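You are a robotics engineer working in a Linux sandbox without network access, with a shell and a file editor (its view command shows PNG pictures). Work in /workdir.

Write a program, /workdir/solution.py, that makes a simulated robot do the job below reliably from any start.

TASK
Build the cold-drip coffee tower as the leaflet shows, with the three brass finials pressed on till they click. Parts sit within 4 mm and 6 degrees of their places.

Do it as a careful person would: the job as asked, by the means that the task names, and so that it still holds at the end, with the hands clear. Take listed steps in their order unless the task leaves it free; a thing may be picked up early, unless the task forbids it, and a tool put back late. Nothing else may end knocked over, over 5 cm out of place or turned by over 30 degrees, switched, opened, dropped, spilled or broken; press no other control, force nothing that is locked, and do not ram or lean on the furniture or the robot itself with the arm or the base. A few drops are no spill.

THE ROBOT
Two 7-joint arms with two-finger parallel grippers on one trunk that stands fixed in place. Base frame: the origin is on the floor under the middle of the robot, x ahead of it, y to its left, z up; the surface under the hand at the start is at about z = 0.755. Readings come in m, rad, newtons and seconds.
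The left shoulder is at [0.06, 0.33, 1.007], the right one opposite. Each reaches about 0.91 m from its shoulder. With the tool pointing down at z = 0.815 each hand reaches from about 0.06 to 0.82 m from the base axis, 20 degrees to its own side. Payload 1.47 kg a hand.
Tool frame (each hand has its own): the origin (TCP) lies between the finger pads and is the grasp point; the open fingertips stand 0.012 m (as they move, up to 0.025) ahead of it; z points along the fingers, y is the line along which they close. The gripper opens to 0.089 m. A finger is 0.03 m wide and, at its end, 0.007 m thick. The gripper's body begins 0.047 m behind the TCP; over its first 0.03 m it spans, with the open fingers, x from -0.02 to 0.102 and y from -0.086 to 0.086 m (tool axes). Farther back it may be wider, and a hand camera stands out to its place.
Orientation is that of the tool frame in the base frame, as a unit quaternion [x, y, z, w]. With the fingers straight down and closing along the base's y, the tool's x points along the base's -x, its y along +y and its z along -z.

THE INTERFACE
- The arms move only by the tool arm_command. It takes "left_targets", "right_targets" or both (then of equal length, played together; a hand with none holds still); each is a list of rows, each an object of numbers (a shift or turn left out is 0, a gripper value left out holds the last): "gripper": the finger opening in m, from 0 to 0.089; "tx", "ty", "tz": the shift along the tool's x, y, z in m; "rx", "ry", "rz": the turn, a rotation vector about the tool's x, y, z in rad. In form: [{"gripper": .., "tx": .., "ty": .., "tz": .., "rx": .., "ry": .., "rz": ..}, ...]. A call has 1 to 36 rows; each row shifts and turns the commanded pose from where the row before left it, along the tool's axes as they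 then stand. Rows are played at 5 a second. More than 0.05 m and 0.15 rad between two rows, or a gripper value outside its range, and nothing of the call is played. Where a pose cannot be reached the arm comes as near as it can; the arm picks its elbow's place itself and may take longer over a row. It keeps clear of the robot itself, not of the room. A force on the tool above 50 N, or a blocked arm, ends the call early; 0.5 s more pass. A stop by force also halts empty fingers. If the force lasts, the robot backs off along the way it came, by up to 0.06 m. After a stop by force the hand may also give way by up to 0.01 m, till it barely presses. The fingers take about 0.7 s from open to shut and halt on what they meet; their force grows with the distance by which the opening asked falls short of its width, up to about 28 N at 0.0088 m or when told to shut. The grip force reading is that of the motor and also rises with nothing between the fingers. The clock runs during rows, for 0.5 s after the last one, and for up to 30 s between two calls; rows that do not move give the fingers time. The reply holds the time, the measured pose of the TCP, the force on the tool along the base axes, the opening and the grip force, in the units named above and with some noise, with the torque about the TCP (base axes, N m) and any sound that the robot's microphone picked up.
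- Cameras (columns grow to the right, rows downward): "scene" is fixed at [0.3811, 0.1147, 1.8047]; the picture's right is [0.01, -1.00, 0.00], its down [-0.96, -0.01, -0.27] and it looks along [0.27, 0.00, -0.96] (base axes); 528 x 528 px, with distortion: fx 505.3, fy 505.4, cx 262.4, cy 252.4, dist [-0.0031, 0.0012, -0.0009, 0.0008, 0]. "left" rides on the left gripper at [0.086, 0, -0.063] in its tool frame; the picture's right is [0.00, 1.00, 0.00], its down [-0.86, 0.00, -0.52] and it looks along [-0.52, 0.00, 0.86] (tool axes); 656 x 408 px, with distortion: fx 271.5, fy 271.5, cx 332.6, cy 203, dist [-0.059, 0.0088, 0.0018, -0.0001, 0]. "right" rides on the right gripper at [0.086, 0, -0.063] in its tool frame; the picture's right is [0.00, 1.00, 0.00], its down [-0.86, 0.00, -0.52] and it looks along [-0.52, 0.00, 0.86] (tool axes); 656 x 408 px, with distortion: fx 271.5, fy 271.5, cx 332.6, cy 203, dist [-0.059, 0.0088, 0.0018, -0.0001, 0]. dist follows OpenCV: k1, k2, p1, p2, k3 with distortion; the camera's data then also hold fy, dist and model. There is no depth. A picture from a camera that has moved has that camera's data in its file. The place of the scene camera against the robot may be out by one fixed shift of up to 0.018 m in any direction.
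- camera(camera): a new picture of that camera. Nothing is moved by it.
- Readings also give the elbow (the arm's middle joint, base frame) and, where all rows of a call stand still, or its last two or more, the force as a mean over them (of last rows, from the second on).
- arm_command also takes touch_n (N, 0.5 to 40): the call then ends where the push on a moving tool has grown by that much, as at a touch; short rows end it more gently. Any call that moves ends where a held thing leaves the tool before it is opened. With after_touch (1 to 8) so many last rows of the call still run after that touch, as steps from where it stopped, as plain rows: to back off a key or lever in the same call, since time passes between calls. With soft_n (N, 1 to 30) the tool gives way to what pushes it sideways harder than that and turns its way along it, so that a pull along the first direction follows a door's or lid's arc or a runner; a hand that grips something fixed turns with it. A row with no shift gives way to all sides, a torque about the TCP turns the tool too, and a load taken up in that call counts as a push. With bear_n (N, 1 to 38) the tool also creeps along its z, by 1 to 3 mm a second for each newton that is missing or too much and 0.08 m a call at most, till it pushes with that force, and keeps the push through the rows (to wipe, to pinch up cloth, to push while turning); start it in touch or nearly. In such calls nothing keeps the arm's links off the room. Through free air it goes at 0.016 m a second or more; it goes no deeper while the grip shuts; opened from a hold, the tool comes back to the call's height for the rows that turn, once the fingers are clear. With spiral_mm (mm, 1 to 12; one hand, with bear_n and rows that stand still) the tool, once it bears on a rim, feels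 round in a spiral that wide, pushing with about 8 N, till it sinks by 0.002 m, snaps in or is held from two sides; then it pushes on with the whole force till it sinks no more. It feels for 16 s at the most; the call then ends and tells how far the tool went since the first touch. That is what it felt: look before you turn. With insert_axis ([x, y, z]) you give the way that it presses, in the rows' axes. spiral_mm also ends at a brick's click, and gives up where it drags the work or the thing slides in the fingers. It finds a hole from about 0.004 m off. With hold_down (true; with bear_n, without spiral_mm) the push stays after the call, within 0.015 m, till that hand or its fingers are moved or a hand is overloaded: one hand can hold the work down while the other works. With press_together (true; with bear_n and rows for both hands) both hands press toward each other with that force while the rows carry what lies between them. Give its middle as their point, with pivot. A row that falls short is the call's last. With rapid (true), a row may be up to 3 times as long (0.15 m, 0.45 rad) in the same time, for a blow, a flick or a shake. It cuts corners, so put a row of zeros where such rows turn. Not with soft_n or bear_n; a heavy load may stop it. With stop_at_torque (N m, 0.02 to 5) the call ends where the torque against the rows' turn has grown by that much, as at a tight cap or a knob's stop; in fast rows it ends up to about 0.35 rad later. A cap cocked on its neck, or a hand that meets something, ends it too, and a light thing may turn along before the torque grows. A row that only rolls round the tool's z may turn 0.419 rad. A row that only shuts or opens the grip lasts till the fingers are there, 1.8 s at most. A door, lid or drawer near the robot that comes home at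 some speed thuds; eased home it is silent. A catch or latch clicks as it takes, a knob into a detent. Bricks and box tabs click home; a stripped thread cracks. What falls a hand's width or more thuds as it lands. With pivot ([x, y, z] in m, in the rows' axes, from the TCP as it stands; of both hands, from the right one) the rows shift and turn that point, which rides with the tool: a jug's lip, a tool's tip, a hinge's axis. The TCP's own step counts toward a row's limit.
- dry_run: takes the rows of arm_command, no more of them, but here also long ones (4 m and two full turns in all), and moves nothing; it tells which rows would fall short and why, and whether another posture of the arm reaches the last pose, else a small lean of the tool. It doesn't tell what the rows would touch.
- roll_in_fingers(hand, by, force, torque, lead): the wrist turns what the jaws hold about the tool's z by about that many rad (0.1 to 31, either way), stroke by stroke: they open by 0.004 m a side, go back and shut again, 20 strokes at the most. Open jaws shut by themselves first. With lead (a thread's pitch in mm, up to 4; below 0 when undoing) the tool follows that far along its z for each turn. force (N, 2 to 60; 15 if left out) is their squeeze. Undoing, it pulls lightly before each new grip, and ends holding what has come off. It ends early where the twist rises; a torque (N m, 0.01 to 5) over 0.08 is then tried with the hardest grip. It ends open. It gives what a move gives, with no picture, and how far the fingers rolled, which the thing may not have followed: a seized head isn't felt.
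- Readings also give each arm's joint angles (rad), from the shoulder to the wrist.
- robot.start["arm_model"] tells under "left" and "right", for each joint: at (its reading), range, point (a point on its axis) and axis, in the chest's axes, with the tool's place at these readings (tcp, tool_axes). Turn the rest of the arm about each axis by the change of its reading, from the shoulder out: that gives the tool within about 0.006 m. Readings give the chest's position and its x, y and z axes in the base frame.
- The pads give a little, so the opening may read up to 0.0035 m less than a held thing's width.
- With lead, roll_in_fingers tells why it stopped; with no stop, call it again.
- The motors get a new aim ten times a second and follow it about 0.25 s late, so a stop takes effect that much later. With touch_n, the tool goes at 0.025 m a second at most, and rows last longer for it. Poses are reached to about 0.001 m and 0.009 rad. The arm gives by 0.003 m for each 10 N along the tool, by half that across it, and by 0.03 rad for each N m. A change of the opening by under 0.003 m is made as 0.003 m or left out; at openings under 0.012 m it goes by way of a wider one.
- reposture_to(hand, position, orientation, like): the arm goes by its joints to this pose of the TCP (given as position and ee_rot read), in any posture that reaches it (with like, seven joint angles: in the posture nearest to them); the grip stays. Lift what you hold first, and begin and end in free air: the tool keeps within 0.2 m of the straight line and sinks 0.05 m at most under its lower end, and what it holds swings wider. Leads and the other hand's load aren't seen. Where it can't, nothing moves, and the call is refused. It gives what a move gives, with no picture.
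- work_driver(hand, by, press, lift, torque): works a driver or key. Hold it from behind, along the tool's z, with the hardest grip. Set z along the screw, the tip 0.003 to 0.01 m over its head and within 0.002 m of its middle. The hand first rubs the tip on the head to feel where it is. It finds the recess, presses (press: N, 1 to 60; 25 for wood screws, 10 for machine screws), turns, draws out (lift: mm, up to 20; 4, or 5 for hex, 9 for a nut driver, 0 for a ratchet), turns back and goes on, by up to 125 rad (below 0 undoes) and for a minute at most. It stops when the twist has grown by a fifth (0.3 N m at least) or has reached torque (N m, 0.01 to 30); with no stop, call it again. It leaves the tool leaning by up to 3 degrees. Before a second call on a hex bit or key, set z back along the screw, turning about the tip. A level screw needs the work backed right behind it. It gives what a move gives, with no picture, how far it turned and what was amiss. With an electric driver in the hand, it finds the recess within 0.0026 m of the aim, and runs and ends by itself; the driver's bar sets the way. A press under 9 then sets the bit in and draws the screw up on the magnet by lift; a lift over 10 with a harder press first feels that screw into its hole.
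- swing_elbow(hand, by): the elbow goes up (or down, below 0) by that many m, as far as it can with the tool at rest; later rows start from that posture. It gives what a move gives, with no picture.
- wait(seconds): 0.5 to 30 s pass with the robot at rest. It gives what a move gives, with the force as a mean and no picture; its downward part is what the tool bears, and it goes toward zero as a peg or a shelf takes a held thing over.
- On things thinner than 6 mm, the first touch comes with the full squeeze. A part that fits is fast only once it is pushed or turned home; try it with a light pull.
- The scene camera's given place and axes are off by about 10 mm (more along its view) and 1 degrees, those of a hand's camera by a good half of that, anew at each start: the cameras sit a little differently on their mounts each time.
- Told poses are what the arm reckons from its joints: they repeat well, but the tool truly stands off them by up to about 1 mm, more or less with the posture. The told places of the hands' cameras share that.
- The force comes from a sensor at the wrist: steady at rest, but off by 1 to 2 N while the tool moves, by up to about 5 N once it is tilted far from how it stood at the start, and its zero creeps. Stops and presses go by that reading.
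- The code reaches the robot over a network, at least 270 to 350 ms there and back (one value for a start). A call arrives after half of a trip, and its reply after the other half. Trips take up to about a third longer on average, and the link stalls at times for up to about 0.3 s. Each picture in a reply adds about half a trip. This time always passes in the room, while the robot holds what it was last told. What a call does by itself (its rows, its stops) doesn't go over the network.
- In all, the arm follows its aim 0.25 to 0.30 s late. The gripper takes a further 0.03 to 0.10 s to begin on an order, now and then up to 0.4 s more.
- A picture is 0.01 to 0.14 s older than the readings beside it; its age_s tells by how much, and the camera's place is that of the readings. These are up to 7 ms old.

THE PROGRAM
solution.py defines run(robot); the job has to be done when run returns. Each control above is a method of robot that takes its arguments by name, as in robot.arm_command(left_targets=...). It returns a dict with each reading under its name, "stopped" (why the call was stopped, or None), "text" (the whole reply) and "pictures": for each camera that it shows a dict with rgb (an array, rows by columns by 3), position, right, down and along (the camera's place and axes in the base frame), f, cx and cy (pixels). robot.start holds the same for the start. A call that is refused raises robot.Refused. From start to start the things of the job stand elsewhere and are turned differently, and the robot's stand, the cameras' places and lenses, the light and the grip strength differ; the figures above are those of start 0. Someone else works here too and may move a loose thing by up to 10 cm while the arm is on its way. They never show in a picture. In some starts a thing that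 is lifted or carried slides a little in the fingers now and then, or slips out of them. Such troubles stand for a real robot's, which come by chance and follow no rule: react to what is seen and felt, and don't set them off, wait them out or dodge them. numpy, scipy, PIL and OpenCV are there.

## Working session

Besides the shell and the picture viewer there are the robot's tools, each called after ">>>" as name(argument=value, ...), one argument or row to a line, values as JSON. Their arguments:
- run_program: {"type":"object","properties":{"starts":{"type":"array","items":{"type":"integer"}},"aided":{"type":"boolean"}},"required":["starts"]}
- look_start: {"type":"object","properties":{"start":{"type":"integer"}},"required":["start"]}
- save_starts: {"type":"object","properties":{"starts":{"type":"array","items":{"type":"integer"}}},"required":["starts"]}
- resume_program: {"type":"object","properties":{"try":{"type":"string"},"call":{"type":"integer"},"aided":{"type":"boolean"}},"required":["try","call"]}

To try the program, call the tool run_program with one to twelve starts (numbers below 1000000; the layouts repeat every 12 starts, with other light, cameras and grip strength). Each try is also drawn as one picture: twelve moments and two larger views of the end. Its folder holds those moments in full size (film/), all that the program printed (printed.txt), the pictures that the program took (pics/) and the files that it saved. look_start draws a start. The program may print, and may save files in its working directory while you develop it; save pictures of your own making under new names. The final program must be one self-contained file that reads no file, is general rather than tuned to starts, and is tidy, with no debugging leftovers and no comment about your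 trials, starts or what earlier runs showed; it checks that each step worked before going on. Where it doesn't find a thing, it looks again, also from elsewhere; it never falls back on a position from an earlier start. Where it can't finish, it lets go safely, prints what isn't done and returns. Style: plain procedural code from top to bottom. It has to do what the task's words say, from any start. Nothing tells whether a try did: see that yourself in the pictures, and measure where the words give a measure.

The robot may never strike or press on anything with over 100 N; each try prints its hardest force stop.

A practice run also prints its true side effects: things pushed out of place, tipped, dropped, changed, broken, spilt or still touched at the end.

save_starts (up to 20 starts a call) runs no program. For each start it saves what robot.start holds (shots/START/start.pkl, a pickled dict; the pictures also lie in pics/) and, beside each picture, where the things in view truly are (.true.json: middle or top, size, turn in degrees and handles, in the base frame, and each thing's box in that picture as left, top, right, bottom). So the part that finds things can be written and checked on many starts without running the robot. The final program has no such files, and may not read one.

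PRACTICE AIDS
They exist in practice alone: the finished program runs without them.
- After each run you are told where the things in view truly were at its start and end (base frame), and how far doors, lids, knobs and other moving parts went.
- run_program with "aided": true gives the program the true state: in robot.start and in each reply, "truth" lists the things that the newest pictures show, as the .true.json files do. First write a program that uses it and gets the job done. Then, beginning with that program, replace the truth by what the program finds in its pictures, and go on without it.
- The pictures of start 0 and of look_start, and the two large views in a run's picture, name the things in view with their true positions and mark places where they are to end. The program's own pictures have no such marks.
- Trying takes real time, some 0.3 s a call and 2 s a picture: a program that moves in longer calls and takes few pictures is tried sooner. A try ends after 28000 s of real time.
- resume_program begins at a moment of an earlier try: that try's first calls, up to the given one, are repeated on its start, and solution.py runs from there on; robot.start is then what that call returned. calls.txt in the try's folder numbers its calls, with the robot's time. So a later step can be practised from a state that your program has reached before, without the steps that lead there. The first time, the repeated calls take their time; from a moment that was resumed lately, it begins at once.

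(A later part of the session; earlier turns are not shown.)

```bash
cd /workdir && wc runs/008_start*/log.txt && sed -n 1,140p runs/008_start10/log.txt | cut -c1-220
```

```text
   189   3758  18738 runs/008_start0/log.txt
   506  10954  54059 runs/008_start10/log.txt
   154   3119  15606 runs/008_start25/log.txt
   537  11454  56944 runs/008_start3/log.txt
  1386  29285 145347 total
   3.2     repostu l 0 [ 450.2  450.4 1049.6] [-0.1 25.1] F [ 0.6  0.  -0.2] w 88.8 0.1 q [-0.3 -0.6 -0.   2.5  0.2  0.8 -0.5] sag [ 2. -5.  0.]   
   4.5     arm_com l 2 [ 450.2  450.3 1049.7] [ 0.  25.1] F [ 0.6 -0.1 -0.3] w 88.8 0.1 q [-0.3 -0.6 -0.   2.5  0.2  0.8 -0.5] sag [ 2. -5. -0.]   
   7.8     repostu r 0 [ 450.2 -450.5 1049.8] [-0.2 25. ] F [-0.3  0.2 -0.2] w 88.8 0.0 q [-0.3 -0.6 -0.   2.5  0.2  0.8 -0.5] sag [2. 5. 0.]   
   9.0     arm_com r 2 [ 450.2 -450.4 1049.8] [-0.1 25. ] F [-0.3  0.2 -0.3] w 88.8 0.0 q [-0.3 -0.6 -0.   2.5  0.2  0.8 -0.5] sag [2. 5. 0.]   
  10.7     arm_com l 4 [ 450.   450.3 1049.8] [ 0.  25.1] F [0.8 0.  0. ] w 88.8 0.0 q [-0.3 -0.6 -0.   2.5  0.2  0.8 -0.5] sag [ 2. -5. -0.]   
  10.7   pic 0
  13.8     arm_com l 8 [ 619.6  450.  1029.7] [20.1 25. ] F [ 0.7  0.  -0.5] w 88.8 0.1 q [-0.4  0.   0.2  2.  -0.1  0.7  0.2] sag [ 0. -1.  0.]   
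  13.8   pic 1
  18.4     arm_com l 16 [ 599.8  199.7 1000.9] [-69.9  15.1] F [0.1 0.4 0.1] w 88.8 0.0 q [-0.2  0.2  0.4  1.8  0.2  1.1 -1.1] sag [ -2. -16.   0.]   
  18.4   pic 2
  21.9     arm_com l 10 [580.3  59.9 949.4] [-25.   19.9] F [0.2 0.2 0. ] w 88.8 0.0 q [ 0.1  0.2  0.4  2.  -0.1  0.6  0.1] sag [-10. -16.   1.]   
  21.9   pic 3
  25.1     arm_com l 9 [ 540.   179.9 1060. ] [-55.  50.] F [0.2 0.4 0. ] w 88.8 0.1 q [ 0.1 -0.3  0.1  2.3  1.   0.7 -1.5] sag [1. 4. 0.]   
  25.1   pic 4
  29.0     arm_com l 12 [ 450.1  449.7 1050.2] [ 0.2 25. ] F [ 0.4  0.2 -0.3] w 88.8 0.0 q [-0.6 -0.6  0.2  2.4  0.4  0.9 -0.6] sag [-14.  32.   2.]   
  30.7     arm_com r 4 [ 450.  -450.3 1050. ] [-0.1 25. ] F [-0.3  0.2 -0.3] w 88.8 0.0 q [-0.3 -0.6 -0.   2.5  0.2  0.8 -0.5] sag [2. 5. 0.]   
  30.7   pic 5
  33.7     arm_com r 8 [ 619.6 -448.6 1030.4] [-19.6  24.9] F [-0.8  0.1 -0.5] w 88.8 0.0 q [-0.4  0.   0.2  2.  -0.1  0.7  0.2] sag [0. 1. 0.]   
  33.7   pic 6
  38.4     arm_com r 16 [ 599.9 -199.8  999.8] [69.9 14.8] F [0.7 0.  0.4] w 88.8 0.0 q [-0.2  0.2  0.4  1.8  0.2  1.1 -1.1] sag [-2. 16.  1.]   
  38.4   pic 7
  41.8     arm_com r 10 [580.2 -59.3 949.4] [25.2 20. ] F [0.3 0.  0.1] w 88.8 0.1 q [ 0.1  0.2  0.4  2.  -0.1  0.6  0.1] sag [-10.  17.   1.]   
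  41.8   pic 8
  45.1     arm_com r 9 [ 540.  -180.5 1060. ] [55.1 49.8] F [1.7 0.7 1. ] w 88.8 0.0 q [ 0.1 -0.3  0.1  2.3  1.   0.7 -1.5] sag [ 0. -5.  0.]   
  45.1   pic 9
  48.9     arm_com r 12 [ 450.1 -450.1 1049.5] [ 0.3 25.4] F [-0.3  0.2 -0.2] w 88.8 0.1 q [-0.6 -0.6  0.2  2.5  0.4  0.9 -0.6] sag [-14. -31.   2.]   
  48.9 recognise 4 82 s 
  48.9 recognise 18 75 s 
  48.9    base [668.6 132.4 755.3] 0.79 tilt 0 yaw 3 err [1.6 0.4 0.3] tilt 0.0/0 yaw -0.3
  48.9    leaflet [797.4 154.6 756.5] 0.68 tilt 0 yaw 0 no truth
  48.9    tray [636.4 449.9 755. ] 0.61 tilt 0 yaw 3 no truth
  48.9    tray [ 646.9 -157.2  755. ] 0.59 tilt 0 yaw -0 no truth
  48.9    finial [ 639.9 -157.8  760.1] 0.82 tilt 0 yaw 0 no truth
  48.9    finial [ 638.9 -208.   760.2] 0.82 tilt 0 yaw 0 no truth
  48.9    finial [ 640.8 -107.7  760. ] 0.81 tilt 0 yaw -0 err [ 0.8 -0.7 -0. ] tilt 0.0/0
  48.9    dark post [684.3 466.2 760. ] 0.76 tilt 0 yaw 0 err [0.3 0.2 0. ] tilt 0.0/0
  48.9    pale post [739.5 333.1 760.1] 0.74 tilt 0 yaw -0 err [0.5 0.1 0.1] tilt 0.0/0
  48.9    dark post [688.7 376.1 760.1] 0.73 tilt 0 yaw 0 err [0.7 0.1 0.1] tilt 0.0/0
  48.9    filter [584.  -66.5 760.2] 0.72 tilt 0 yaw -0 err [ 0.  -0.5  0.2] tilt 0.0/0
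  48.9    carafe [719.4 -63.6 759.8] 0.71 tilt 0 yaw 0 err [ 0.4 -0.6 -0.2] tilt 0.0/0
  48.9    lid [ 580.7 -246.6  759.9] 0.67 tilt 0 yaw 0 err [ 0.7 -0.6 -0.1] tilt 0.0/0
  48.9    pale post [735.7 423.2 760. ] 0.64 tilt 0 yaw 0 err [0.7 0.2 0. ] tilt 0.0/0
  48.9    dark post [680.  571.6 760. ] 0.63 tilt 0 yaw 0 err [0.  0.6 0. ] tilt 0.0/0
  48.9    reservoir [ 715.9 -244.6  759.9] 0.62 tilt 0 yaw -0 err [ 0.9 -1.6 -0.1] tilt 0.0/0
  48.9    bracket [564.7 512.5 759.9] 0.62 tilt 0 yaw 3 err [ 1.   1.1 -0.1] tilt 0.0/0 yaw 0.7
  48.9    bracket [602.5 381.7 759.9] 0.61 tilt 0 yaw 62 err [ 1.1  1.  -0.1] tilt 0.0/0 yaw 0.4
  48.9    holder [ 572.6 -156.5  759.8] 0.59 tilt 0 yaw -0 no truth
  48.9    nozzle [ 517.1 -128.9  782. ] 0.57 tilt 112 yaw -4 err [-0.8 -0.4 -0.8] tilt 112.3/114
  48.9    chamber [ 717.6 -154.2  759.9] 0.55 tilt 0 yaw -0 err [ 0.6 -1.2 -0.1] tilt 0.0/0
  48.9    pale post [731.7 521.7 760. ] 0.41 tilt 0 yaw 0 err [0.7 0.7 0. ] tilt 0.0/0
  48.9 survey True pics 10 lacking [] real 217 s
  48.9 == carafe#1 right open 76.0 pick [716. -62. 812.] [-18.  24.] place [666. 130. 831.] [37. 24.] seat 0.8 s
  83.4     arm_com r 18 [716.  -63.  882.3] [-18.1  24. ] F [-0.5  0.  -0.4] w 75.9 0.0 q [-0.   0.8  0.7  1.4 -1.   1.   1.3] sag [-37.  68.  22.]   
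  83.4   pic 10
  83.4   relocate False a 0.04 moved [-7.4  7.   0. ] err [48.  -7.6 -0.2] tilt 0.0/0
  83.4 !! carafe#1 not there, a 0.04 err [48.  -7.6 -0.2] tilt 0.0/0
  85.2     arm_com r 2 [716.  -62.9 882.3] [-18.1  24. ] F [-0.6 -0.1 -0.4] w 75.9 0.0 q [-0.   0.8  0.7  1.4 -1.   1.   1.3] sag [-37.  68.  22.]   
  87.9     arm_com r 9 [715.7 -62.2 958.4] [-18.1  24. ] F [-0.6  0.  -0.4] w 75.9 0.1 q [ 0.   0.7  0.7  1.3 -0.9  1.1  1.2] sag [-36.  59.  18.]   
  89.4     arm_com r 3 [715.7 -62.2 958.3] [-18.1  24. ] F [-0.5 -0.1 -0.4] w 75.9 0.0 q [ 0.   0.7  0.7  1.3 -0.9  1.1  1.2] sag [-36.  59.  18.]   
  92.1     arm_com r 9 [642.9 -95.  929.9] [21.8 10.1] F [ 0.2 -0.2  0.1] w 75.9 0.1 q [-0.4  0.7  1.   1.6 -0.7  1.1  0.4] sag [-50. 101.  35.]   
  93.7     swing_e r 0.035 [642.9 -95.5 930. ] [22.  10.1] F [ 0.2  0.  -0.1] w 75.9 0.1 q [-0.   0.5  0.5  1.6 -0.3  0.9  0.2] sag [-19.  44.   6.]   
  94.9     arm_com r 2 [642.7 -95.4 929.7] [22.  10.1] F [0.  0.  0.1] w 75.9 0.1 q [-0.   0.5  0.5  1.6 -0.3  0.9  0.2] sag [-19.  44.   6.]   
  94.9   pic 11
  97.8     arm_com r 7 [ 732.5 -114.2  930.3] [ 2.2 25. ] F [-0.1  0.1 -0.2] w 75.9 0.1 q [ 0.1  0.6  0.3  1.5 -0.5  0.7  0.6] sag [-12.  31.   3.]   
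  97.8   pic 12
 101.0     arm_com r 9 [693.1 -17.6 930.1] [41.7 25. ] F [0.8 0.2 0.4] w 75.9 0.1 q [-0.   0.7  0.6  1.5 -0.4  0.7 -0.1] sag [-31.  63.  13.]   
 101.0   pic 13
 101.0 recognise 1 12 s [('carafe', [665.0, -50.0, 802.0], 0, 0.71)]
 101.0 == carafe#1 right open 76.0 pick [661. -48. 812.] [-25.  24.] place [666. 130. 831.] [37. 24.] seat 0.3 s
 117.2     arm_com r 13 [661.4 -47.5 882.2] [-25.2  24.1] F [-0.7  0.  -0.4] w 75.9 0.0 q [ 0.5  0.6  0.1  1.6 -0.6  0.8  1.3] sag [-5.  9.  0.]   
 117.2   pic 14
 117.2   relocate True a 0.67 moved [0.1 0.  0. ] err [ 0.8 -0.4  0. ] tilt 0.0/0
 122.4     arm_com r 19 [661.4 -47.9 812. ] [-25.   24.1] F [-0.7  0.  -0.5] w 75.9 0.1 q [ 0.5  0.7  0.   1.6 -0.6  0.7  1.4] sag [-4.  6.  1.]   
 122.4   pic 15
 122.4   relocate True a 0.69 moved [-0.1  0.2  0. ] err [ 0.7 -0.3  0. ] tilt 0.0/0
 124.7     arm_com r 2 [661.4 -47.9 812.1] [-25.2  24.1] F [-0.8  0.1 -0.5] w 55.7 25.1 q [ 0.5  0.7  0.   1.6 -0.6  0.7  1.4] sag [-4.  6.  1.]   
 126.5     arm_com r 5 [661.6 -48.1 836.9] [-25.2  24.1] F [-0.7  0.  -1.4] w 55.7 24.8 q [ 0.5  0.6  0.1  1.6 -0.6  0.7  1.4] sag [-4.  6.  0.]   
 130.8     arm_com r 15 [665.2 130.5 863.9] [37.3 24.2] F [ 0.5  0.3 -0.7] w 55.7 25.4 q [ 0.4  0.9  0.4  1.2 -0.5  0.7  0.3] sag [-32.  40.  10.]   
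 130.8   pic 16
 130.8   grip carafe#1 a 0.65 slid [-0.2 -0.1  0.5] err [ 1.1 -0.2  0.3] tilt 0.2/0
 130.8   tower True a 0.75 seat moved [-0.6 -0.8 -0. ] err [ 1.  -0.4  0.3] tilt 0.0/0 yaw -0.3
 135.3     arm_com r 16 [665.5 129.7 830.6] [37.3 24.4] F [1.1 0.3 0.6] w 55.7 25.3 q [ 0.4  1.   0.4  1.2 -0.6  0.6  0.3] sag [-34.  44.  12.]  stopped in row 15 (right hand): the force on the tool changed by as much as
 135.3   lower carafe#1 True tries 1 foot-seat [ 0.5  0.3 -0.3]
 136.8     arm_com r 2 [665.6 129.7 830.6] [37.3 24.4] F [0.7 0.2 0.6] w 64.9 0.0 q [ 0.4  1.   0.4  1.2 -0.6  0.6  0.3] sag [-34.  44.  12.]   
 139.4     arm_com r 9 [664.9 129.1 907.2] [37.3 24.4] F [0.7 0.1 0.3] w 64.9 0.1 q [ 0.3  0.9  0.5  1.2 -0.5  0.8  0.2] sag [-33.  40.  11.]   
 139.4   pic 17
 139.4   sits carafe#1 True ['a 0.62 off [2.  0.8 1.3] tilt 0.7'] err [-0.  -1.4  0.3] tilt 0.0/0
 139.4 == dark post#2 left open 42.0 pick [686. 374. 856.] [34. 18.] place [730. 136. 875.] [-16.  18.] seat 0.3 s
 145.6     arm_com r 22 [ 450.1 -450.1 1049.6] [-0.1 25.1] F [-0.2  0.2 -0.2] w 64.9 0.1 q [-0.4 -0.6  0.   2.5  0.2  0.8 -0.5] sag [-2. -5.  0.]   
 148.7     arm_com l 11 [686.6 375.3 926.3] [34.4 18.1] F [ 0.5 -0.2 -0.4] w 41.6 0.1 q [-0.5  0.4  0.5  1.7 -0.5  0.8  0.9] sag [ -0. -50.   6.]   
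 148.7   pic 18
 148.7   relocate True a 0.69 moved [-0.9 -0.2  0. ] err [-0.1 -0.1  0.1] tilt 0.0/0
 154.0     arm_com l 19 [684.6 374.7 856.1] [34.4 18.1] F [0.5 0.  0. ] w 41.6 0.0 q [-0.5  0.5  0.5  1.8 -0.7  0.7  1. ] sag [ -0. -57.   8.]   
 154.0   pic 19
 154.0   relocate True a 0.66 moved [-0.9 -0.3 -0. ] err [-1.  -0.3  0.1] tilt 0.0/0
 156.0     arm_com l 3 [684.3 373.9 856.2] [34.4 18.1] F [ 0.4 -0.1 -0.2] w 41.6 0.1 q [-0.5  0.5  0.5  1.8 -0.7  0.7  1. ] sag [  1. -57.   8.]   
 157.6     arm_com l 2 [684.3 374.  856.2] [34.4 18.1] F [0.2 0.  0. ] w 22.1 24.6 q [-0.5  0.5  0.5  1.8 -0.7  0.7  1. ] sag [  1. -57.   8.]   
 159.5     arm_com l 5 [684.8 373.7 881.4] [34.4 18.1] F [ 0.6  0.1 -0.7] w 22.1 24.8 q [-0.5  0.5  0.5  1.8 -0.6  0.7  1. ] sag [ -0. -55.   7.]   
 162.6     arm_com l 11 [730.  135.8 919.3] [-15.8  17.9] F [ 0.4  0.1 -0.3] w 22.1 24.9 q [-0.2  0.7  0.8  1.4 -0.6  0.9  0.3] sag [-28. -80.  22.]   
 162.6   pic 20
 162.6   grip dark post#2 a 0.57 slid [ 1.1 -0.4  0.8] err [-0.1  0.7  1. ] tilt 0.0/0
 162.6   tower True a 0.71 seat moved [-0.5  1.   0. ] err [0.5 0.6 0.3] tilt 0.0/0 yaw -0.3
 167.7     arm_com l 19 [729.  136.7 875.1] [-16.3  17.8] F [0.5 0.3 0.8] w 21.6 24.7 q [-0.3  0.8  0.7  1.5 -0.7  0.8  0.4] sag [-27. -87.  25.]  stopped in row 18 (left hand): the force on the tool changed by as much a
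 167.7   lower dark post#2 True tries 1 foot-seat [0.3 0.  0.5]
 169.1     arm_com l 2 [729.  136.7 875.1] [-16.3  17.8] F [0.6 0.4 0.3] w 30.4 0.1 q [-0.3  0.8  0.7  1.5 -0.7  0.8  0.4] sag [-27. -86.  25.]   
 171.8     arm_com l 9 [729.1 136.6 951.4] [-16.3  17.8] F [ 0.4 -0.1  0. ] w 30.4 0.0 q [-0.3  0.7  0.8  1.4 -0.6  1.   0.3] sag [-27. -76.  21.]   
 171.8   pic 21
 171.8   sits dark post#2 True ['a 0.65 off [-1.   0.4 -0. ] tilt 0.3'] err [1.4 0.7 0.3] tilt 0.0/0
 171.8 == dark post#3 left open 42.0 pick [682. 466. 855.] [12. 12.] place [636.  75. 874.] [-4. 12.] seat 0.7 s
 177.3     arm_com l 15 [682.5 465.4 926. ] [12.3 12.2] F [ 0.4  0.  -0.2] w 41.6 0.1 q [-0.8  0.5  0.7  1.6 -0.4  0.9  0.3] sag [ 12. -69.  13.]   
 177.3   pic 22
 177.3   relocate True a 0.68 moved [-0.7 -0.1  0. ] err [-0.4  0.1  0. ] tilt 0.0/0
 182.5     arm_com l 19 [681.2 465.8 855.5] [12.5 12.2] F [0.4 0.  0.1] w 41.6 0.1 q [-0.8  0.6  0.6  1.7 -0.5  0.8  0.3] sag [ 16. -78.  16.]   
 182.5   pic 23
 182.5   relocate True a 0.69 moved [-0.4 -0.1  0. ] err [-0.9  0.1  0. ] tilt 0.0/0
 184.6     arm_com l 2 [681.2 465.8 855.5] [12.4 12.2] F [0.4 0.1 0. ] w 21.6 24.9 q [-0.8  0.6  0.6  1.7 -0.5  0.8  0.3] sag [ 16. -78.  16.]   
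 186.4     arm_com l 5 [681.2 465.6 880.5] [12.5 12.2] F [ 0.5 -0.1 -0.8] w 21.6 24.7 q [-0.8  0.6  0.7  1.7 -0.5  0.8  0.3] sag [ 15. -75.  14.]   
 193.0     arm_com l 22 [635.3  74.4 918.4] [-3.9 12.2] F [ 0.2 -0.2 -0.5] w 21.6 24.7 q [-0.2  0.6  0.8  1.6 -0.6  1.   0.7] sag [-39. -74.  18.]   
 193.0   pic 24
 193.0   grip dark post#3 a 0.61 slid [ 1.2 -0.3  1.2] err [0.4 0.1 1.1] tilt 0.4/0
 193.0   tower True a 0.69 seat moved [-0.1 -0.2 -0. ] err [0.2 0.5 0.3] tilt 0.0/0 yaw -0.1
 198.0     arm_com l 19 [635.4  75.8 874.2] [-4.  12.2] F [0.4 0.1 0.2] w 21.6 24.7 q [-0.2  0.6  0.8  1.7 -0.7  0.9  0.8] sag [-41. -80.  21.]  stopped in row 18 (left hand): the force on the tool changed by as much as 
 198.0   lower dark post#3 True tries 1 foot-seat [1.3 0.6 0.7]
 199.5     arm_com l 2 [635.4  75.8 874.2] [-4.  12.2] F [ 0.4 -0.2  0. ] w 30.4 0.0 q [-0.2  0.6  0.8  1.7 -0.7  0.9  0.8] sag [-41. -80.  21.]   
 202.1     arm_com l 9 [634.6  75.2 950.5] [-3.9 12.2] F [ 0.4 -0.1  0. ] w 30.4 0.1 q [-0.2  0.5  0.8  1.6 -0.6  1.   0.7] sag [-38. -70.  17.]   
 202.1   pic 25
 202.1   sits dark post#3 True ['a 0.55 off [0.5 0.5 0.6] tilt 0.1'] err [-0.4 -0.4  0.3] tilt 0.0/0
 202.1 == dark post#4 left open 42.0 pick [678. 571. 855.] [21. 12.] place [630. 188. 874.] [-34.  12.] seat 0.2 s
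 208.4     arm_com l 21 [678.2 571.1 926.1] [21.2 12. ] F [ 0.5 -0.2 -0.2] w 42.3 0.1 q [-0.8  0.6  0.6  1.5 -0.4  1.   0.2] sag [ 21. -62.  12.]   
 208.4   pic 26
 208.4   relocate True a 0.67 moved [-0.7 -0.8 -0. ] err [-0.7 -0.2  0. ] tilt 0.0/0
 213.6     arm_com l 19 [676.9 570.2 855.2] [21.2 12. ] F [ 0.5 -0.1 -0.3] w 42.3 0.0 q [-0.8  0.7  0.6  1.6 -0.5  0.8  0.3] sag [ 26. -69.  15.]   
 213.6   pic 27
 213.6   relocate True a 0.69 moved [-0.6  0.1  0. ] err [-1.3 -0.1  0. ] tilt 0.0/0
 215.7     arm_com l 2 [676.9 570.3 855.3] [21.2 12. ] F [ 0.5 -0.2 -0.3] w 21.6 22.7 q [-0.8  0.7  0.6  1.6 -0.5  0.8  0.3] sag [ 26. -69.  15.]   
 217.5     arm_com l 5 [676.3 569.8 880.1] [21.2 12. ] F [ 0.4 -0.2 -0.5] w 21.6 23.0 q [-0.8  0.7  0.6  1.5 -0.5  0.9  0.3] sag [ 24. -67.  14.]   
 221.8     arm_com l 16 [630.1 188.2 918.7] [-33.9  11.8] F [ 0.2  0.1 -0.1] w 21.6 22.9 q [-0.7  0.5  1.   1.8 -0.5  0.9 -0.1] sag [-26. -96.  22.]   
 221.8   pic 28
 221.8   grip dark post#4 a 0.60 slid [ 1.2 -0.7  1.2] err [0.6 0.6 0.6] tilt 0.1/0
 221.8   tower True a 0.73 seat moved [ 0.6  0.6 -0. ] err [0.6 0.9 0.3] tilt 0.0/0 yaw -0.4
```

```bash
cd /workdir && sed -n '141,$p' runs/008_start10/log.txt | grep -v "arm_com\|  pic" | cut -c1-150
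```

```text
 226.9   lower dark post#4 True tries 1 foot-seat [ 0.6 -0.4  0.5]
 231.0   sits dark post#4 True ['a 0.57 off [ 0.7 -0.2  0.4] tilt 0.2'] err [-0.4  1.6  0.3] tilt 0.0/0
 231.0 == bracket#5 left open 40.0 pick [627. 343. 790.] [122.  24.] place [643. 172. 909.] [-57.  24.] seat 0.5 s
 240.5     swing_e l 0.051 [627.7 343.4 860.9] [122.6  23.9] F [ 0.2 -0.3 -0.4] w 39.6 0.1 q [-2.8 -0.7  2.9  1.5 -0.2  1.3  2.3] sag [ 3. 29.  3.]   
 241.8   relocate True a 0.57 moved [-0.9 -0.6 -0. ] err [ 0.1  0.4 -0.1] tilt 0.0/0 yaw 0.5
 247.0   relocate True a 0.52 moved [ 0.1 -0.  -0. ] err [ 0.3  0.3 -0.1] tilt 0.0/0 yaw 0.3
 260.7   grip bracket#5 a 0.59 slid [-0.3 -0.3 -1.7] err [-0.1  0.6 -1.8] tilt 0.1/0 yaw 0.3
 260.7   tower True a 0.73 seat moved [ 0.1  0.3 -0. ] err [0.7 1.2 0.3] tilt 0.0/0 yaw -0.8
 266.5   lower bracket#5 True tries 1 foot-seat [ 0.1  0.7 -2. ]
 269.8   sits bracket#5 True ['a 0.57 off [ 0.7  0.3 -1.5] tilt 0.5'] err [0.1 0.8 0.3] tilt 0.0/0 yaw 0.2
 269.8 == chamber#6 right open 72.0 pick [ 714. -151.  817.] [-35.  30.] place [664. 130. 934.] [37. 30.] seat 0.5 s
 276.3     swing_e l 0.032 [ 450.7  450.4 1050.3] [-0.2 25. ] F [0.8 0.  0. ] w 28.8 0.2 q [-2.9  0.6  2.6  2.5 -0.3  0.8 -0.1] sag [ 27. -96.  14.]  
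 282.1     repostu l 0 [ 450.2  449.8 1049.8] [-0.1 25. ] F [ 0.8  0.  -0.4] w 28.8 0.1 q [-0.3 -0.6 -0.   2.5  0.2  0.8 -0.5] sag [ 1. -4. -0.]   
 286.3   relocate True a 0.58 moved [-0.2  0.1 -0. ] err [ 0.4 -1.1 -0.1] tilt 0.0/0
 291.5   relocate True a 0.59 moved [-0.3  0.1  0. ] err [ 0.1 -1.  -0.1] tilt 0.0/0
 302.7     swing_e r 0.037 [664.5 130.4 974.8] [37.3 30.1] F [ 0.8  0.3 -0.3] w 52.0 25.6 q [ 0.4  0.7  0.4  1.3 -0.3  0.7  0.2] sag [-23.  29.   5.] 
 304.0   grip chamber#6 a 0.73 slid [-0.3 -0.3 -0.6] err [ 0.5 -1.  -0.2] tilt 0.3/0
 304.0   tower True a 0.64 seat moved [-0.4 -1.2 -0. ] err [ 0.3 -0.1  0.3] tilt 0.0/0 yaw -0.8
 309.2   lower chamber#6 True tries 1 foot-seat [ 0.3  0.8 -0.8]
 312.9   sits chamber#6 True ['a 0.74 off [ 0.1  0.7 -0.8] tilt 0.4'] err [ 0.3 -2.1  0.3] tilt 0.0/0
 312.9 == filter#7 right open 32.6 pick [579. -64. 839.] [-23.  36.] place [664. 128. 972.] [47. 36.] seat 2.5 s
 320.3   relocate True a 0.72 moved [0.1 0.1 0. ] err [ 0.2 -0.4  0.2] tilt 0.0/0
 325.4   relocate True a 0.77 moved [-0.1  0.   0. ] err [ 0.  -0.4  0.2] tilt 0.0/0
 335.2   grip filter#7 a 0.69 slid [0.3 0.2 1.9] err [ 0.5 -0.8  1.6] tilt 0.2/0
 335.2   tower True a 0.64 seat moved [ 0.4  0.6 -0. ] err [0.7 0.5 0.3] tilt 0.0/0 yaw -0.6
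 343.0   lower filter#7 True tries 1 foot-seat [0.3 0.5 1.4]
 346.5   sits filter#7 True ['a 0.62 off [ 0.1 -0.1  0.9] tilt 0.2'] err [ 0.7 -0.5  0.3] tilt 0.0/0
 346.5 == pale post#8 left open 42.0 pick [736. 330. 849.] [40. 24.] place [728. 137. 978.] [-16.  24.] seat 0.3 s
 356.0   relocate True a 0.54 moved [-0.8 -0.3  0. ] err [-0.3 -0.3  0.1] tilt 0.0/0
 361.1   relocate True a 0.61 moved [-0.5 -0.1  0. ] err [-0.8 -0.3  0.1] tilt 0.0/0
 369.5   grip pale post#8 a 0.47 slid [ 1.3 -0.5  1.1] err [-0.1  0.   1.2] tilt 0.5/0
 369.5   tower True a 0.68 seat moved [ 0.2  0.4 -0. ] err [0.9 0.9 0.3] tilt 0.0/0 yaw -0.5
 374.7   lower pale post#8 True tries 1 foot-seat [-0.1 -0.2  0.6]
 378.8   sits pale post#8 True ['a 0.61 off [-0.4  0.   0.8] tilt 0.3'] err [0.8 0.7 0.3] tilt 0.0/0
 378.8 == pale post#9 left open 42.0 pick [734. 423. 847.] [ 8. 12.] place [636.  76. 976.] [-24.  12.] seat 0.1 s
 384.4   relocate True a 0.66 moved [-1.4 -0.1  0. ] err [-0.7  0.1  0. ] tilt 0.0/0
 389.6   relocate True a 0.62 moved [-0.6  0.1  0. ] err [-1.3  0.2  0. ] tilt 0.0/0
 400.8   grip pale post#9 a 0.65 slid [ 1.8 -0.5  1.2] err [0.7 0.3 0.7] tilt 0.7/1
 400.8   tower True a 0.67 seat moved [-0.1  0.5  0. ] err [0.9 1.3 0.3] tilt 0.0/0 yaw -0.6
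 406.0   lower pale post#9 True tries 1 foot-seat [ 0.5 -0.5  0.6]
 410.1   sits pale post#9 True ['a 0.68 off [ 0.3 -0.3  1.1] tilt 0.2'] err [-0.2  0.7  0.3] tilt 0.0/0
 410.1 == pale post#10 left open 42.0 pick [728. 521. 848.] [ 6. 18.] place [630. 189. 977.] [-14.  18.] seat 0.1 s
 416.9   relocate True a 0.66 moved [-1.7 -0.3 -0. ] err [-1.   0.4  0. ] tilt 0.0/0
 421.9   relocate True a 0.57 moved [ 0.1 -0.1  0. ] err [-0.9  0.3  0. ] tilt 0.0/0
 430.7   grip pale post#10 a 0.57 slid [ 1.3 -0.7  2.1] err [1.  0.1 2.1] tilt 0.5/1
 430.7   tower True a 0.68 seat moved [-0.6 -0.5 -0. ] err [0.4 0.9 0.3] tilt 0.0/0 yaw -0.5
 435.9   lower pale post#10 True tries 1 foot-seat [ 1.  -0.7  1.5]
 440.0   sits pale post#10 True ['a 0.61 off [ 0.1 -0.7 -0.2] tilt 0.2'] err [0.5 0.7 0.3] tilt 0.0/0
 440.0 == bracket#11 left open 40.0 pick [540. 551. 790.] [-57.  24.] place [ 643.  172. 1011.] [-58.  24.] seat 0.2 s
 446.5   relocate True a 0.61 moved [-0.2  0.7 -0. ] err [ 0.8  1.7 -0.1] tilt 0.0/0 yaw 0.5
 451.6   relocate True a 0.57 moved [-0.2 -0.1 -0. ] err [ 0.6  1.7 -0.2] tilt 0.0/0 yaw 0.5
 464.5   grip bracket#11 a 0.58 slid [-0.3  0.3 -1.3] err [ 0.2  0.5 -0.5] tilt 0.1/0 yaw 0.3
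 464.5   tower True a 0.78 seat moved [0.7 0.4 0. ] err [1.1 1.3 0.3] tilt 0.0/0 yaw -0.9
 470.5   lower bracket#11 True tries 1 foot-seat [ 0.2  0.  -1.3]
 473.9   sits bracket#11 True ['a 0.61 off [ 0.1 -0.2 -1.4] tilt 0.1'] err [0.4 1.1 0.3] tilt 0.0/0 yaw -0.9
 473.9 == finial#12 left open 39.0 pick [ 640. -105.  792.] [-77.  24.] place [ 730.  136. 1023.] [-16.  24.] seat 6.9 s
 488.9   relocate True a 0.54 moved [ 0.3  1.2 -0. ] err [ 1.1  0.5 -0. ] tilt 0.0/0
 493.9   relocate True a 0.55 moved [-0.4  0.5 -0. ] err [ 0.6  1.1 -0. ] tilt 0.0/0
 503.8   grip finial#12 a 0.45 slid [0.1 0.  1.4] err [0.2 0.2 1.5] tilt 0.3/0
 503.8   tower True a 0.64 seat moved [-0.4 -0.  -0. ] err [0.8 0.6 0.3] tilt 0.0/0 yaw -0.4
 508.9   lower finial#12 True tries 1 foot-seat [ 0.  -0.4  2.7]
 512.5   sits finial#12 True ['a 0.60 off [-0.8 -0.2  0.4] tilt 0.2'] err [ 0.7  0.6 -0.7] tilt 0.0/0
 515.1   tower True a 0.69 seat moved [-0.3  0.4 -0. ] err [0.5 0.8 0.3] tilt 0.0/0 yaw -0.2
 532.5   press True calls 12
 532.5 == finial#13 right open 39.0 pick [ 639. -161.  792.] [77. 24.] place [ 635.   73. 1023.] [35. 24.] seat 4.3 s
 544.7   relocate True a 0.54 moved [-0.9 -0.6 -0. ] no truth
 549.7   relocate True a 0.61 moved [ 0.3  0.2 -0. ] no truth
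 559.6   grip finial#13 a 0.52 slid [0.2 0.2 1.3] no truth
 559.6   tower True a 0.65 seat moved [ 0.2 -1.1 -0. ] err [ 0.8 -0.4  0.3] tilt 0.0/0 yaw -0.4
 564.7   lower finial#13 True tries 1 foot-seat [0.9 0.5 2.9]
 568.2   sits finial#13 True ['a 0.56 off [ 0.3 -0.3  1. ] tilt 0.6'] no truth
 570.9   tower True a 0.69 seat moved [ 0.2 -0.2 -0. ] err [ 1.  -0.5  0.3] tilt 0.0/0 yaw -0.3
 590.2   press True calls 13
 590.2 == finial#14 right open 39.0 pick [ 636. -205.  792.] [-48.  36.] place [ 630.  183. 1023.] [42. 36.] seat 2.3 s
 597.5   relocate True a 0.42 moved [-0.3  0.4 -0. ] no truth
 602.6   relocate True a 0.49 moved [-0.1  0.2 -0. ] no truth
 614.4   grip finial#14 a 0.51 slid [-0.3 -0.1  0.9] no truth
 614.4   tower True a 0.65 seat moved [-0.1  0.  -0. ] err [ 0.7 -0.6  0.2] tilt 0.0/0 yaw -0.4
 619.6   lower finial#14 True tries 1 foot-seat [0.8 0.5 1.9]
 623.1   sits finial#14 True ['a 0.43 off [-0.3 -0.5  0.2] tilt 0.1'] no truth
 631.0     repostu r 0 [ 450.2 -449.7 1050. ] [ 0.2 25. ] F [-0.2  0.1  0.5] w 28.1 0.2 q [-0.3 -0.6 -0.   2.5  0.2  0.8 -0.5] sag [1. 4. 0.]   
 634.5   tower True a 0.65 seat moved [-0.1  0.6 -0. ] err [0.6 0.1 0.2] tilt 0.0/0 yaw -0.3
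 653.7   press True calls 15
 653.7 == nozzle#15 left open 46.4 pick [ 471. -125.  783.] [-185.  -18.] place [660. -96. 805.] [ 3. 28.] SPOT 3.2 s
 664.9   relocate True a 0.49 moved [ 2.8  0.8 -0. ] err [ 2.   0.3 -0.8] tilt 112.3/114
 670.3   relocate True a 0.42 moved [ 3.  -2.1  0. ] err [ 5.1 -0.8 -0.8] tilt 112.3/114
 683.5   grip nozzle#15 a 0.60 slid [-1.1 -0.  -1.3] err [-0.7 -0.7 -1.5] tilt 65.0/67
 688.5   lower nozzle#15 True tries 1 foot-seat [ 0.7 -0.  -2.7]
 701.7     swing_e l 0.055 [ 450.3  449.3 1051. ] [-0.1 25.2] F [ 0.6 -0.5 -0.3] w 35.2 0.1 q [-0.  -0.6 -0.3  2.5 -0.   0.8 -0.3] sag [ 17. -53.   5.
 712.4 recognise 1 1 s [('nozzle', [641.0, -98.0, 777.0], 43, 0.71)]
 712.4 == nozzle#15 right open 46.4 pick [666. -99. 801.] [ -2. -12.] place [ 670.  134. 1024.] [37. 31.] seat 2.3 s
 719.0   relocate True a 0.73 moved [ 0.2  0.3 -0. ] err [ 0.  -0.9  1.2] tilt 42.6/43
 724.2   relocate True a 0.71 moved [ 1.   0.1 -0. ] err [ 1.1 -0.9  1.1] tilt 42.6/43
 748.1   lower nozzle#15 False tries 0 foot-seat [ -47.5 -233.3  -43. ]
 750.4   grip nozzle#15 a 0.62 slid [-0.8  0.1 -0.3] err [ 0.9 -0.6  0.4] tilt 43.2/44
 755.5   lower nozzle#15 True tries 1 foot-seat [-0.3  0.  -0.5]
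 779.0 == nozzle#15 right open 46.4 pick [667. -99. 801.] [ -3. -12.] place [ 670.  134. 1024.] [37. 31.] seat 2.6 s
 790.8   relocate True a 0.74 moved [-0.2  0.3 -0. ] err [ 1.9 -0.9  1.1] tilt 42.6/43
 796.0   relocate True a 0.68 moved [ 0.7 -0.1 -0. ] err [ 2.6 -1.   1.1] tilt 42.6/43
 809.2   grip nozzle#15 a 0.64 slid [-0.7 -0.6 -1.2] err [ 0.4 -0.2  0.9] tilt 1.2/1
 809.2   tower True a 0.62 seat moved [-0.2 -0.7 -0. ] err [ 1.1 -0.4 -0. ] tilt 0.0/0 yaw 0.1
 814.8   lower nozzle#15 True tries 1 foot-seat [0.4 0.8 0.7]
 818.3   sits nozzle#15 True ['a 0.69 off [-0.4  0.7 -0.8] tilt 0.7'] err [ 0.1 -1.4 -0. ] tilt 0.0/0
 818.3 == reservoir#16 right open 76.0 pick [ 713. -241.  824.] [-53.  42.] place [ 665.  128. 1060.] [47. 42.] seat 0.3 s
 825.5   relocate True a 0.81 moved [-0.3  0.7  0. ] err [ 0.6 -0.9 -0.1] tilt 0.0/0
 830.5   relocate True a 0.83 moved [-0.1  0.3 -0. ] err [ 0.5 -0.6 -0.1] tilt 0.0/0
 842.5   grip reservoir#16 a 0.65 slid [ 0.3  0.3 -0.1] err [ 1.  -0.5 -1.3] tilt 0.4/0
 842.5   tower True a 0.60 seat moved [ 0.  -0.3 -0. ] err [ 1.2 -0.7 -0. ] tilt 0.0/0 yaw -0.5
 848.0   lower reservoir#16 True tries 1 foot-seat [ 0.8  1.4 -1.2]
 851.9   sits reservoir#16 True ['a 0.56 off [ 0.6  0.9 -0.8] tilt 0.1'] err [ 0.2 -1.7 -0. ] tilt 0.0/0
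 851.9 == lid#17 right open 36.0 pick [ 577. -242.  802.] [-51.  42.] place [ 664.  128. 1118.] [37. 42.] seat 0.5 s
 860.3   relocate True a 0.74 moved [-0.2  0.   0. ] err [ 0.5 -0.6 -0.1] tilt 0.0/0
 865.3   relocate True a 0.70 moved [0.3 0.3 0. ] err [ 0.8 -0.2 -0. ] tilt 0.0/0
 878.8   grip lid#17 a 0.33 slid [-0.3 -0.2 -2.1] err [-0.2 -0.2 -2.3] tilt 0.1/0
 878.8   tower True a 0.59 seat moved [ 0.1  0.3 -0. ] err [ 1.3 -0.3 -0. ] tilt 0.0/0 yaw -0.6
 883.5   lower lid#17 True tries 1 foot-seat [-0.1  0.4 -2.9]
 887.0   sits lid#17 True ['a 0.49 off [ 0.1  0.6 -0.1] tilt 0.2'] err [ 0.3 -1.3 -0. ] tilt 0.0/0
```

View /workdir/runs/008_start10/film.png

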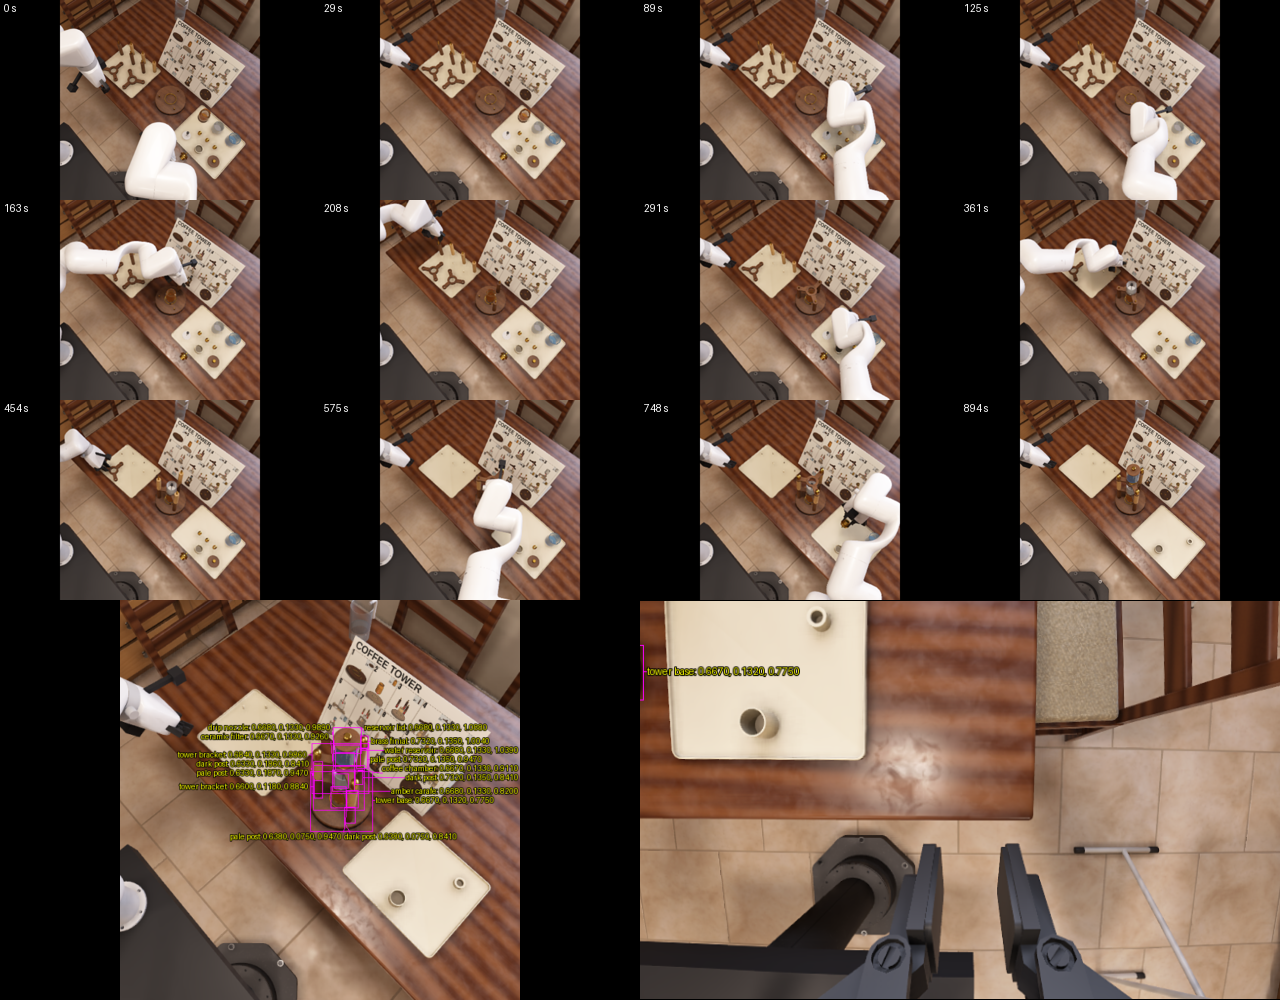

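```bash
cd /workdir && awk '$1>=724 && $1<=812' runs/008_start10/log.txt | cut -c1-230; echo; awk '$1>=512 && $1<=533' runs/008_start10/log.txt | cut -c1-200
```

```text
 724.2     arm_com r 19 [667.1 -99.5 801.4] [ -2.2 -11.7] F [ 0.  -0.1  0.8] w 46.0 0.0 q [ 0.2  1.   0.3  1.  -0.2  1.4  0.5] sag [-9. 24.  4.]   
 724.2   pic 80
 724.2   relocate True a 0.71 moved [ 1.   0.1 -0. ] err [ 1.1 -0.9  1.1] tilt 42.6/43
 726.5     arm_com r 2 [667.1 -99.5 801.4] [ -2.8 -11.7] F [-0.2  0.   0.7] w 26.9 28.5 q [ 0.2  1.   0.3  1.  -0.2  1.4  0.5] sag [-9. 25.  3.]   
 728.3     arm_com r 5 [667.2 -98.9 826.3] [ -2.8 -11.7] F [-0.2 -0.1 -0.1] w 26.9 28.1 q [ 0.2  1.   0.3  0.9 -0.2  1.4  0.5] sag [-9. 23.  3.]   
 734.2     arm_com r 22 [ 666.1 -100.3  936.3] [ -2.3 -12.1] F [ 0.1 -0.2 -0.3] w 26.9 28.3 q [ 0.3  1.1  0.3  0.5 -0.1  1.8  0.4] sag [-2.  3.  4.]   
 737.1     arm_com r 20 [ 665.1 -100.7  943.8] [ -2.8 -12. ] F [-0.1 -0.1  0.1] w 26.9 28.1 q [ 0.3  1.1  0.2  0.4 -0.1  1.8  0.4] sag [-3.  0.  8.]   
 740.0     arm_com r 20 [ 663.9 -100.9  947. ] [ -2.8 -12. ] F [0. 0. 0.] w 26.9 27.8 q [ 0.3  1.1  0.2  0.3 -0.1  1.9  0.4] sag [-6. -3. 21.]   
 742.8     arm_com r 20 [ 661.2 -101.1  954.5] [ -2.7 -11.8] F [-0.3 -0.2  0. ] w 26.9 27.7 q [ 0.3  1.1  0.2  0.4 -0.1  1.8  0.4] sag [-2.  2.  4.]   
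 745.5     arm_com r 20 [ 659.3 -102.3  962. ] [ -2.7 -11.8] F [-0.1  0.  -0.1] w 26.9 27.6 q [ 0.3  1.1  0.2  0.4 -0.1  1.9  0.4] sag [-4. -1. 10.]   
 748.1     arm_com r 20 [ 658.8 -103.   965.8] [ -2.7 -11.7] F [ 0.   0.1 -0.1] w 26.9 27.9 q [ 0.3  1.1  0.2  0.4 -0.1  1.9  0.4] sag [-2. -0.  6.]   
 748.1   lower nozzle#15 False tries 0 foot-seat [ -47.5 -233.3  -43. ]
 750.4     arm_com r 7 [666.7 -98.8 843.1] [ -2.2 -12.1] F [ 0.   0.  -0.1] w 26.9 27.4 q [ 0.3  1.   0.1  0.9 -0.   1.5  0.4] sag [-3.  7.  1.]   
 750.4   pic 81
 750.4   grip nozzle#15 a 0.62 slid [-0.8  0.1 -0.3] err [ 0.9 -0.6  0.4] tilt 43.2/44
 755.5     arm_com r 19 [667.5 -98.6 801.4] [ -2.2 -11.7] F [0.2 0.  0.7] w 26.9 28.2 q [ 0.3  1.   0.1  1.  -0.   1.4  0.4] sag [-2.  8.  0.]  stopped in row 18 (right hand): the force on the tool changed by as much as was asked;
 755.5   lower nozzle#15 True tries 1 foot-seat [-0.3  0.  -0.5]
 757.0     arm_com r 2 [667.5 -98.6 801.5] [ -2.2 -11.7] F [ 0.  -0.1  0.7] w 35.7 0.1 q [ 0.3  1.   0.1  1.  -0.   1.4  0.4] sag [-2.  8.  0.]   
 759.0     arm_com r 6 [667.5 -99.  835.6] [ -2.2 -11.7] F [0.  0.  0.6] w 35.7 0.0 q [ 0.3  1.   0.1  0.9 -0.   1.4  0.4] sag [-3.  7. -0.]   
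 763.4     arm_com r 17 [ 450.4 -450.9 1049.7] [ 0.2 24.8] F [-0.3  0.2  0.1] w 35.7 0.1 q [-0.1 -0.6 -0.3  2.5 -0.   0.8 -0.3] sag [15. 45.  4.]   
 767.1     arm_com l 13 [545.3 138.3 929.3] [22.  25.1] F [ 0.6 -0.2 -0.4] w 35.2 0.0 q [-0.1  0.1  0.5  2.2 -0.6  0.7  1.3] sag [-4. -7.  0.]   
 767.1   pic 82
 770.6     arm_com l 9 [594.6  17.3 929.7] [22.  40.3] F [ 0.8 -1.  -0.8] w 35.2 0.1 q [ 0.2  0.4  0.5  1.8 -1.1  0.9  1.8] sag [-30. -33.   5.]   
 770.6   pic 83
 779.0     arm_com l 24 [675.8 267.7 930.1] [-58.1  40.1] F [ 0.3 -0.2  0.4] w 35.2 0.1 q [-0.3  0.4  0.3  1.9  0.8  0.7 -1.6] sag [  1. -26.   1.]   
 779.0   pic 84
 779.0 == nozzle#15 right open 46.4 pick [667. -99. 801.] [ -3. -12.] place [ 670.  134. 1024.] [37. 31.] seat 2.6 s
 786.7     arm_com l 12 [ 449.2  450.  1049.6] [ 0.1 25.4] F [ 0.7 -0.5 -0.2] w 35.2 0.1 q [-0.7 -0.6  0.2  2.5  0.4  0.9 -0.6] sag [-18.  41.   2.]   
 790.8     arm_com r 16 [667.2 -98.9 871. ] [ -2.7 -12.2] F [-0.1 -0.2  0.7] w 46.7 0.2 q [ 0.3  1.   0.1  0.8 -0.   1.5  0.4] sag [-3.  7.  1.]   
 790.8   pic 85
 790.8   relocate True a 0.74 moved [-0.2  0.3 -0. ] err [ 1.9 -0.9  1.1] tilt 42.6/43
 796.0     arm_com r 19 [668.1 -97.  801.3] [ -0.1 -12.1] F [-0.1 -0.1  0.9] w 46.7 0.3 q [ 0.3  1.   0.1  0.9 -0.   1.4  0.4] sag [-4.  9.  1.]   
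 796.0   pic 86
 796.0   relocate True a 0.68 moved [ 0.7 -0.1 -0. ] err [ 2.6 -1.   1.1] tilt 42.6/43
 798.3     arm_com r 2 [668.1 -97.  801.3] [ -0.1 -12.1] F [-0.2  0.   0.8] w 26.5 24.3 q [ 0.3  1.   0.1  0.9 -0.   1.4  0.4] sag [-4.  9.  1.]   
 800.1     arm_com r 5 [667.9 -96.8 826.4] [ -0.1 -12.1] F [-0.2  0.  -0.1] w 26.5 24.6 q [ 0.3  1.   0.1  0.9 -0.   1.4  0.4] sag [-3.  9.  1.]   
 809.2     arm_com r 21 [ 670.8  132.7 1074.6] [37.4 30.5] F [0.6 0.2 0.1] w 26.5 24.4 q [ 0.5  0.7  0.3  1.  -0.2  1.   0.1] sag [-12.  15.   2.]   
 809.2   pic 87
 809.2   grip nozzle#15 a 0.64 slid [-0.7 -0.6 -1.2] err [ 0.4 -0.2  0.9] tilt 1.2/1
 809.2   tower True a 0.62 seat moved [-0.2 -0.7 -0. ] err [ 1.1 -0.4 -0. ] tilt 0.0/0 yaw 0.1

 512.5     arm_com l 6 [ 729.7  136.1 1068.1] [-16.1  24. ] F [ 1.1 -0.3  0.1] w 28.1 0.0 q [ 0.1  0.5  0.3  1.3 -0.2  1.   0.1] sag [ -6. -21.   2.]   
 512.5   pic 61
 512.5   sits finial#12 True ['a 0.60 off [-0.8 -0.2  0.4] tilt 0.2'] err [ 0.7  0.6 -0.7] tilt 0.0/0
 515.1     arm_com l 4 [ 736.9  134.9 1072.3] [-16.1  24. ] F [ 0.8 -0.2  0.1] w 0.0 23.1 q [ 0.1  0.5  0.3  1.2 -0.2  1.   0.1] sag [ -7. -21.   2.]   
 515.1   pic 62
 515.1   tower True a 0.69 seat moved [-0.3  0.4 -0. ] err [0.5 0.8 0.3] tilt 0.0/0 yaw -0.2
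 518.9     arm_com l 12 [ 735.6  134.8 1047.7] [-16.1  24. ] F [0.8 0.1 0.5] w 0.0 21.7 q [ 0.1  0.5  0.3  1.3 -0.2  0.9  0.1] sag [ -7. -21.   2.]  stopped in row 11 (left hand): the force on the too
 520.5     arm_com l 4 [ 735.5  134.6 1047.6] [-16.1  24.2] F [0.7 0.1 3.4] w 0.0 21.9 q [ 0.1  0.5  0.3  1.3 -0.2  0.9  0.1] sag [ -6. -22.   2.]   
 522.2     arm_com l 4 [ 735.7  134.3 1047.5] [-16.1  24.4] F [0.5 0.1 6. ] w 0.0 21.8 q [ 0.1  0.5  0.3  1.3 -0.2  0.9  0.1] sag [ -7. -22.   2.]   
 523.8     arm_com l 4 [ 736.1  134.5 1047.4] [-16.2  24.7] F [0.1 0.  8.7] w 0.0 21.5 q [ 0.1  0.5  0.3  1.3 -0.2  0.9  0.1] sag [ -8. -22.   2.]   
 525.5     arm_com l 4 [ 735.8  134.4 1047.4] [-16.1  24.9] F [ 0.1  0.1 11.4] w 0.0 21.9 q [ 0.1  0.5  0.3  1.3 -0.2  0.9  0.1] sag [ -7. -22.   2.]   
 527.1     arm_com l 4 [ 735.9  134.2 1047.4] [-16.2  25.1] F [-0.2  0.1 14.3] w 0.0 22.0 q [ 0.1  0.5  0.3  1.3 -0.2  0.9  0.1] sag [ -7. -22.   2.]   
 528.8     arm_com l 4 [ 735.9  134.  1046.3] [-16.2  25.2] F [-0.3  0.4 16.5] w 0.0 21.9 q [ 0.1  0.5  0.3  1.3 -0.2  0.9  0.1] sag [ -7. -22.   2.] snap  
 530.6     arm_com l 5 [ 735.4  135.  1047.5] [-16.1  24. ] F [0.8 0.  0.1] w 0.0 23.3 q [ 0.1  0.5  0.3  1.3 -0.2  0.9  0.1] sag [ -7. -21.   2.]   
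 532.5     arm_com l 5 [ 736.1  135.4 1072. ] [-16.1  24. ] F [ 1.  -0.1  0.1] w 0.0 22.9 q [ 0.1  0.5  0.3  1.2 -0.2  1.   0.1] sag [ -7. -21.   2.]   
 532.5   press True calls 12
 532.5 == finial#13 right open 39.0 pick [ 639. -161.  792.] [77. 24.] place [ 635.   73. 1023.] [35. 24.] seat 4.3 s
```

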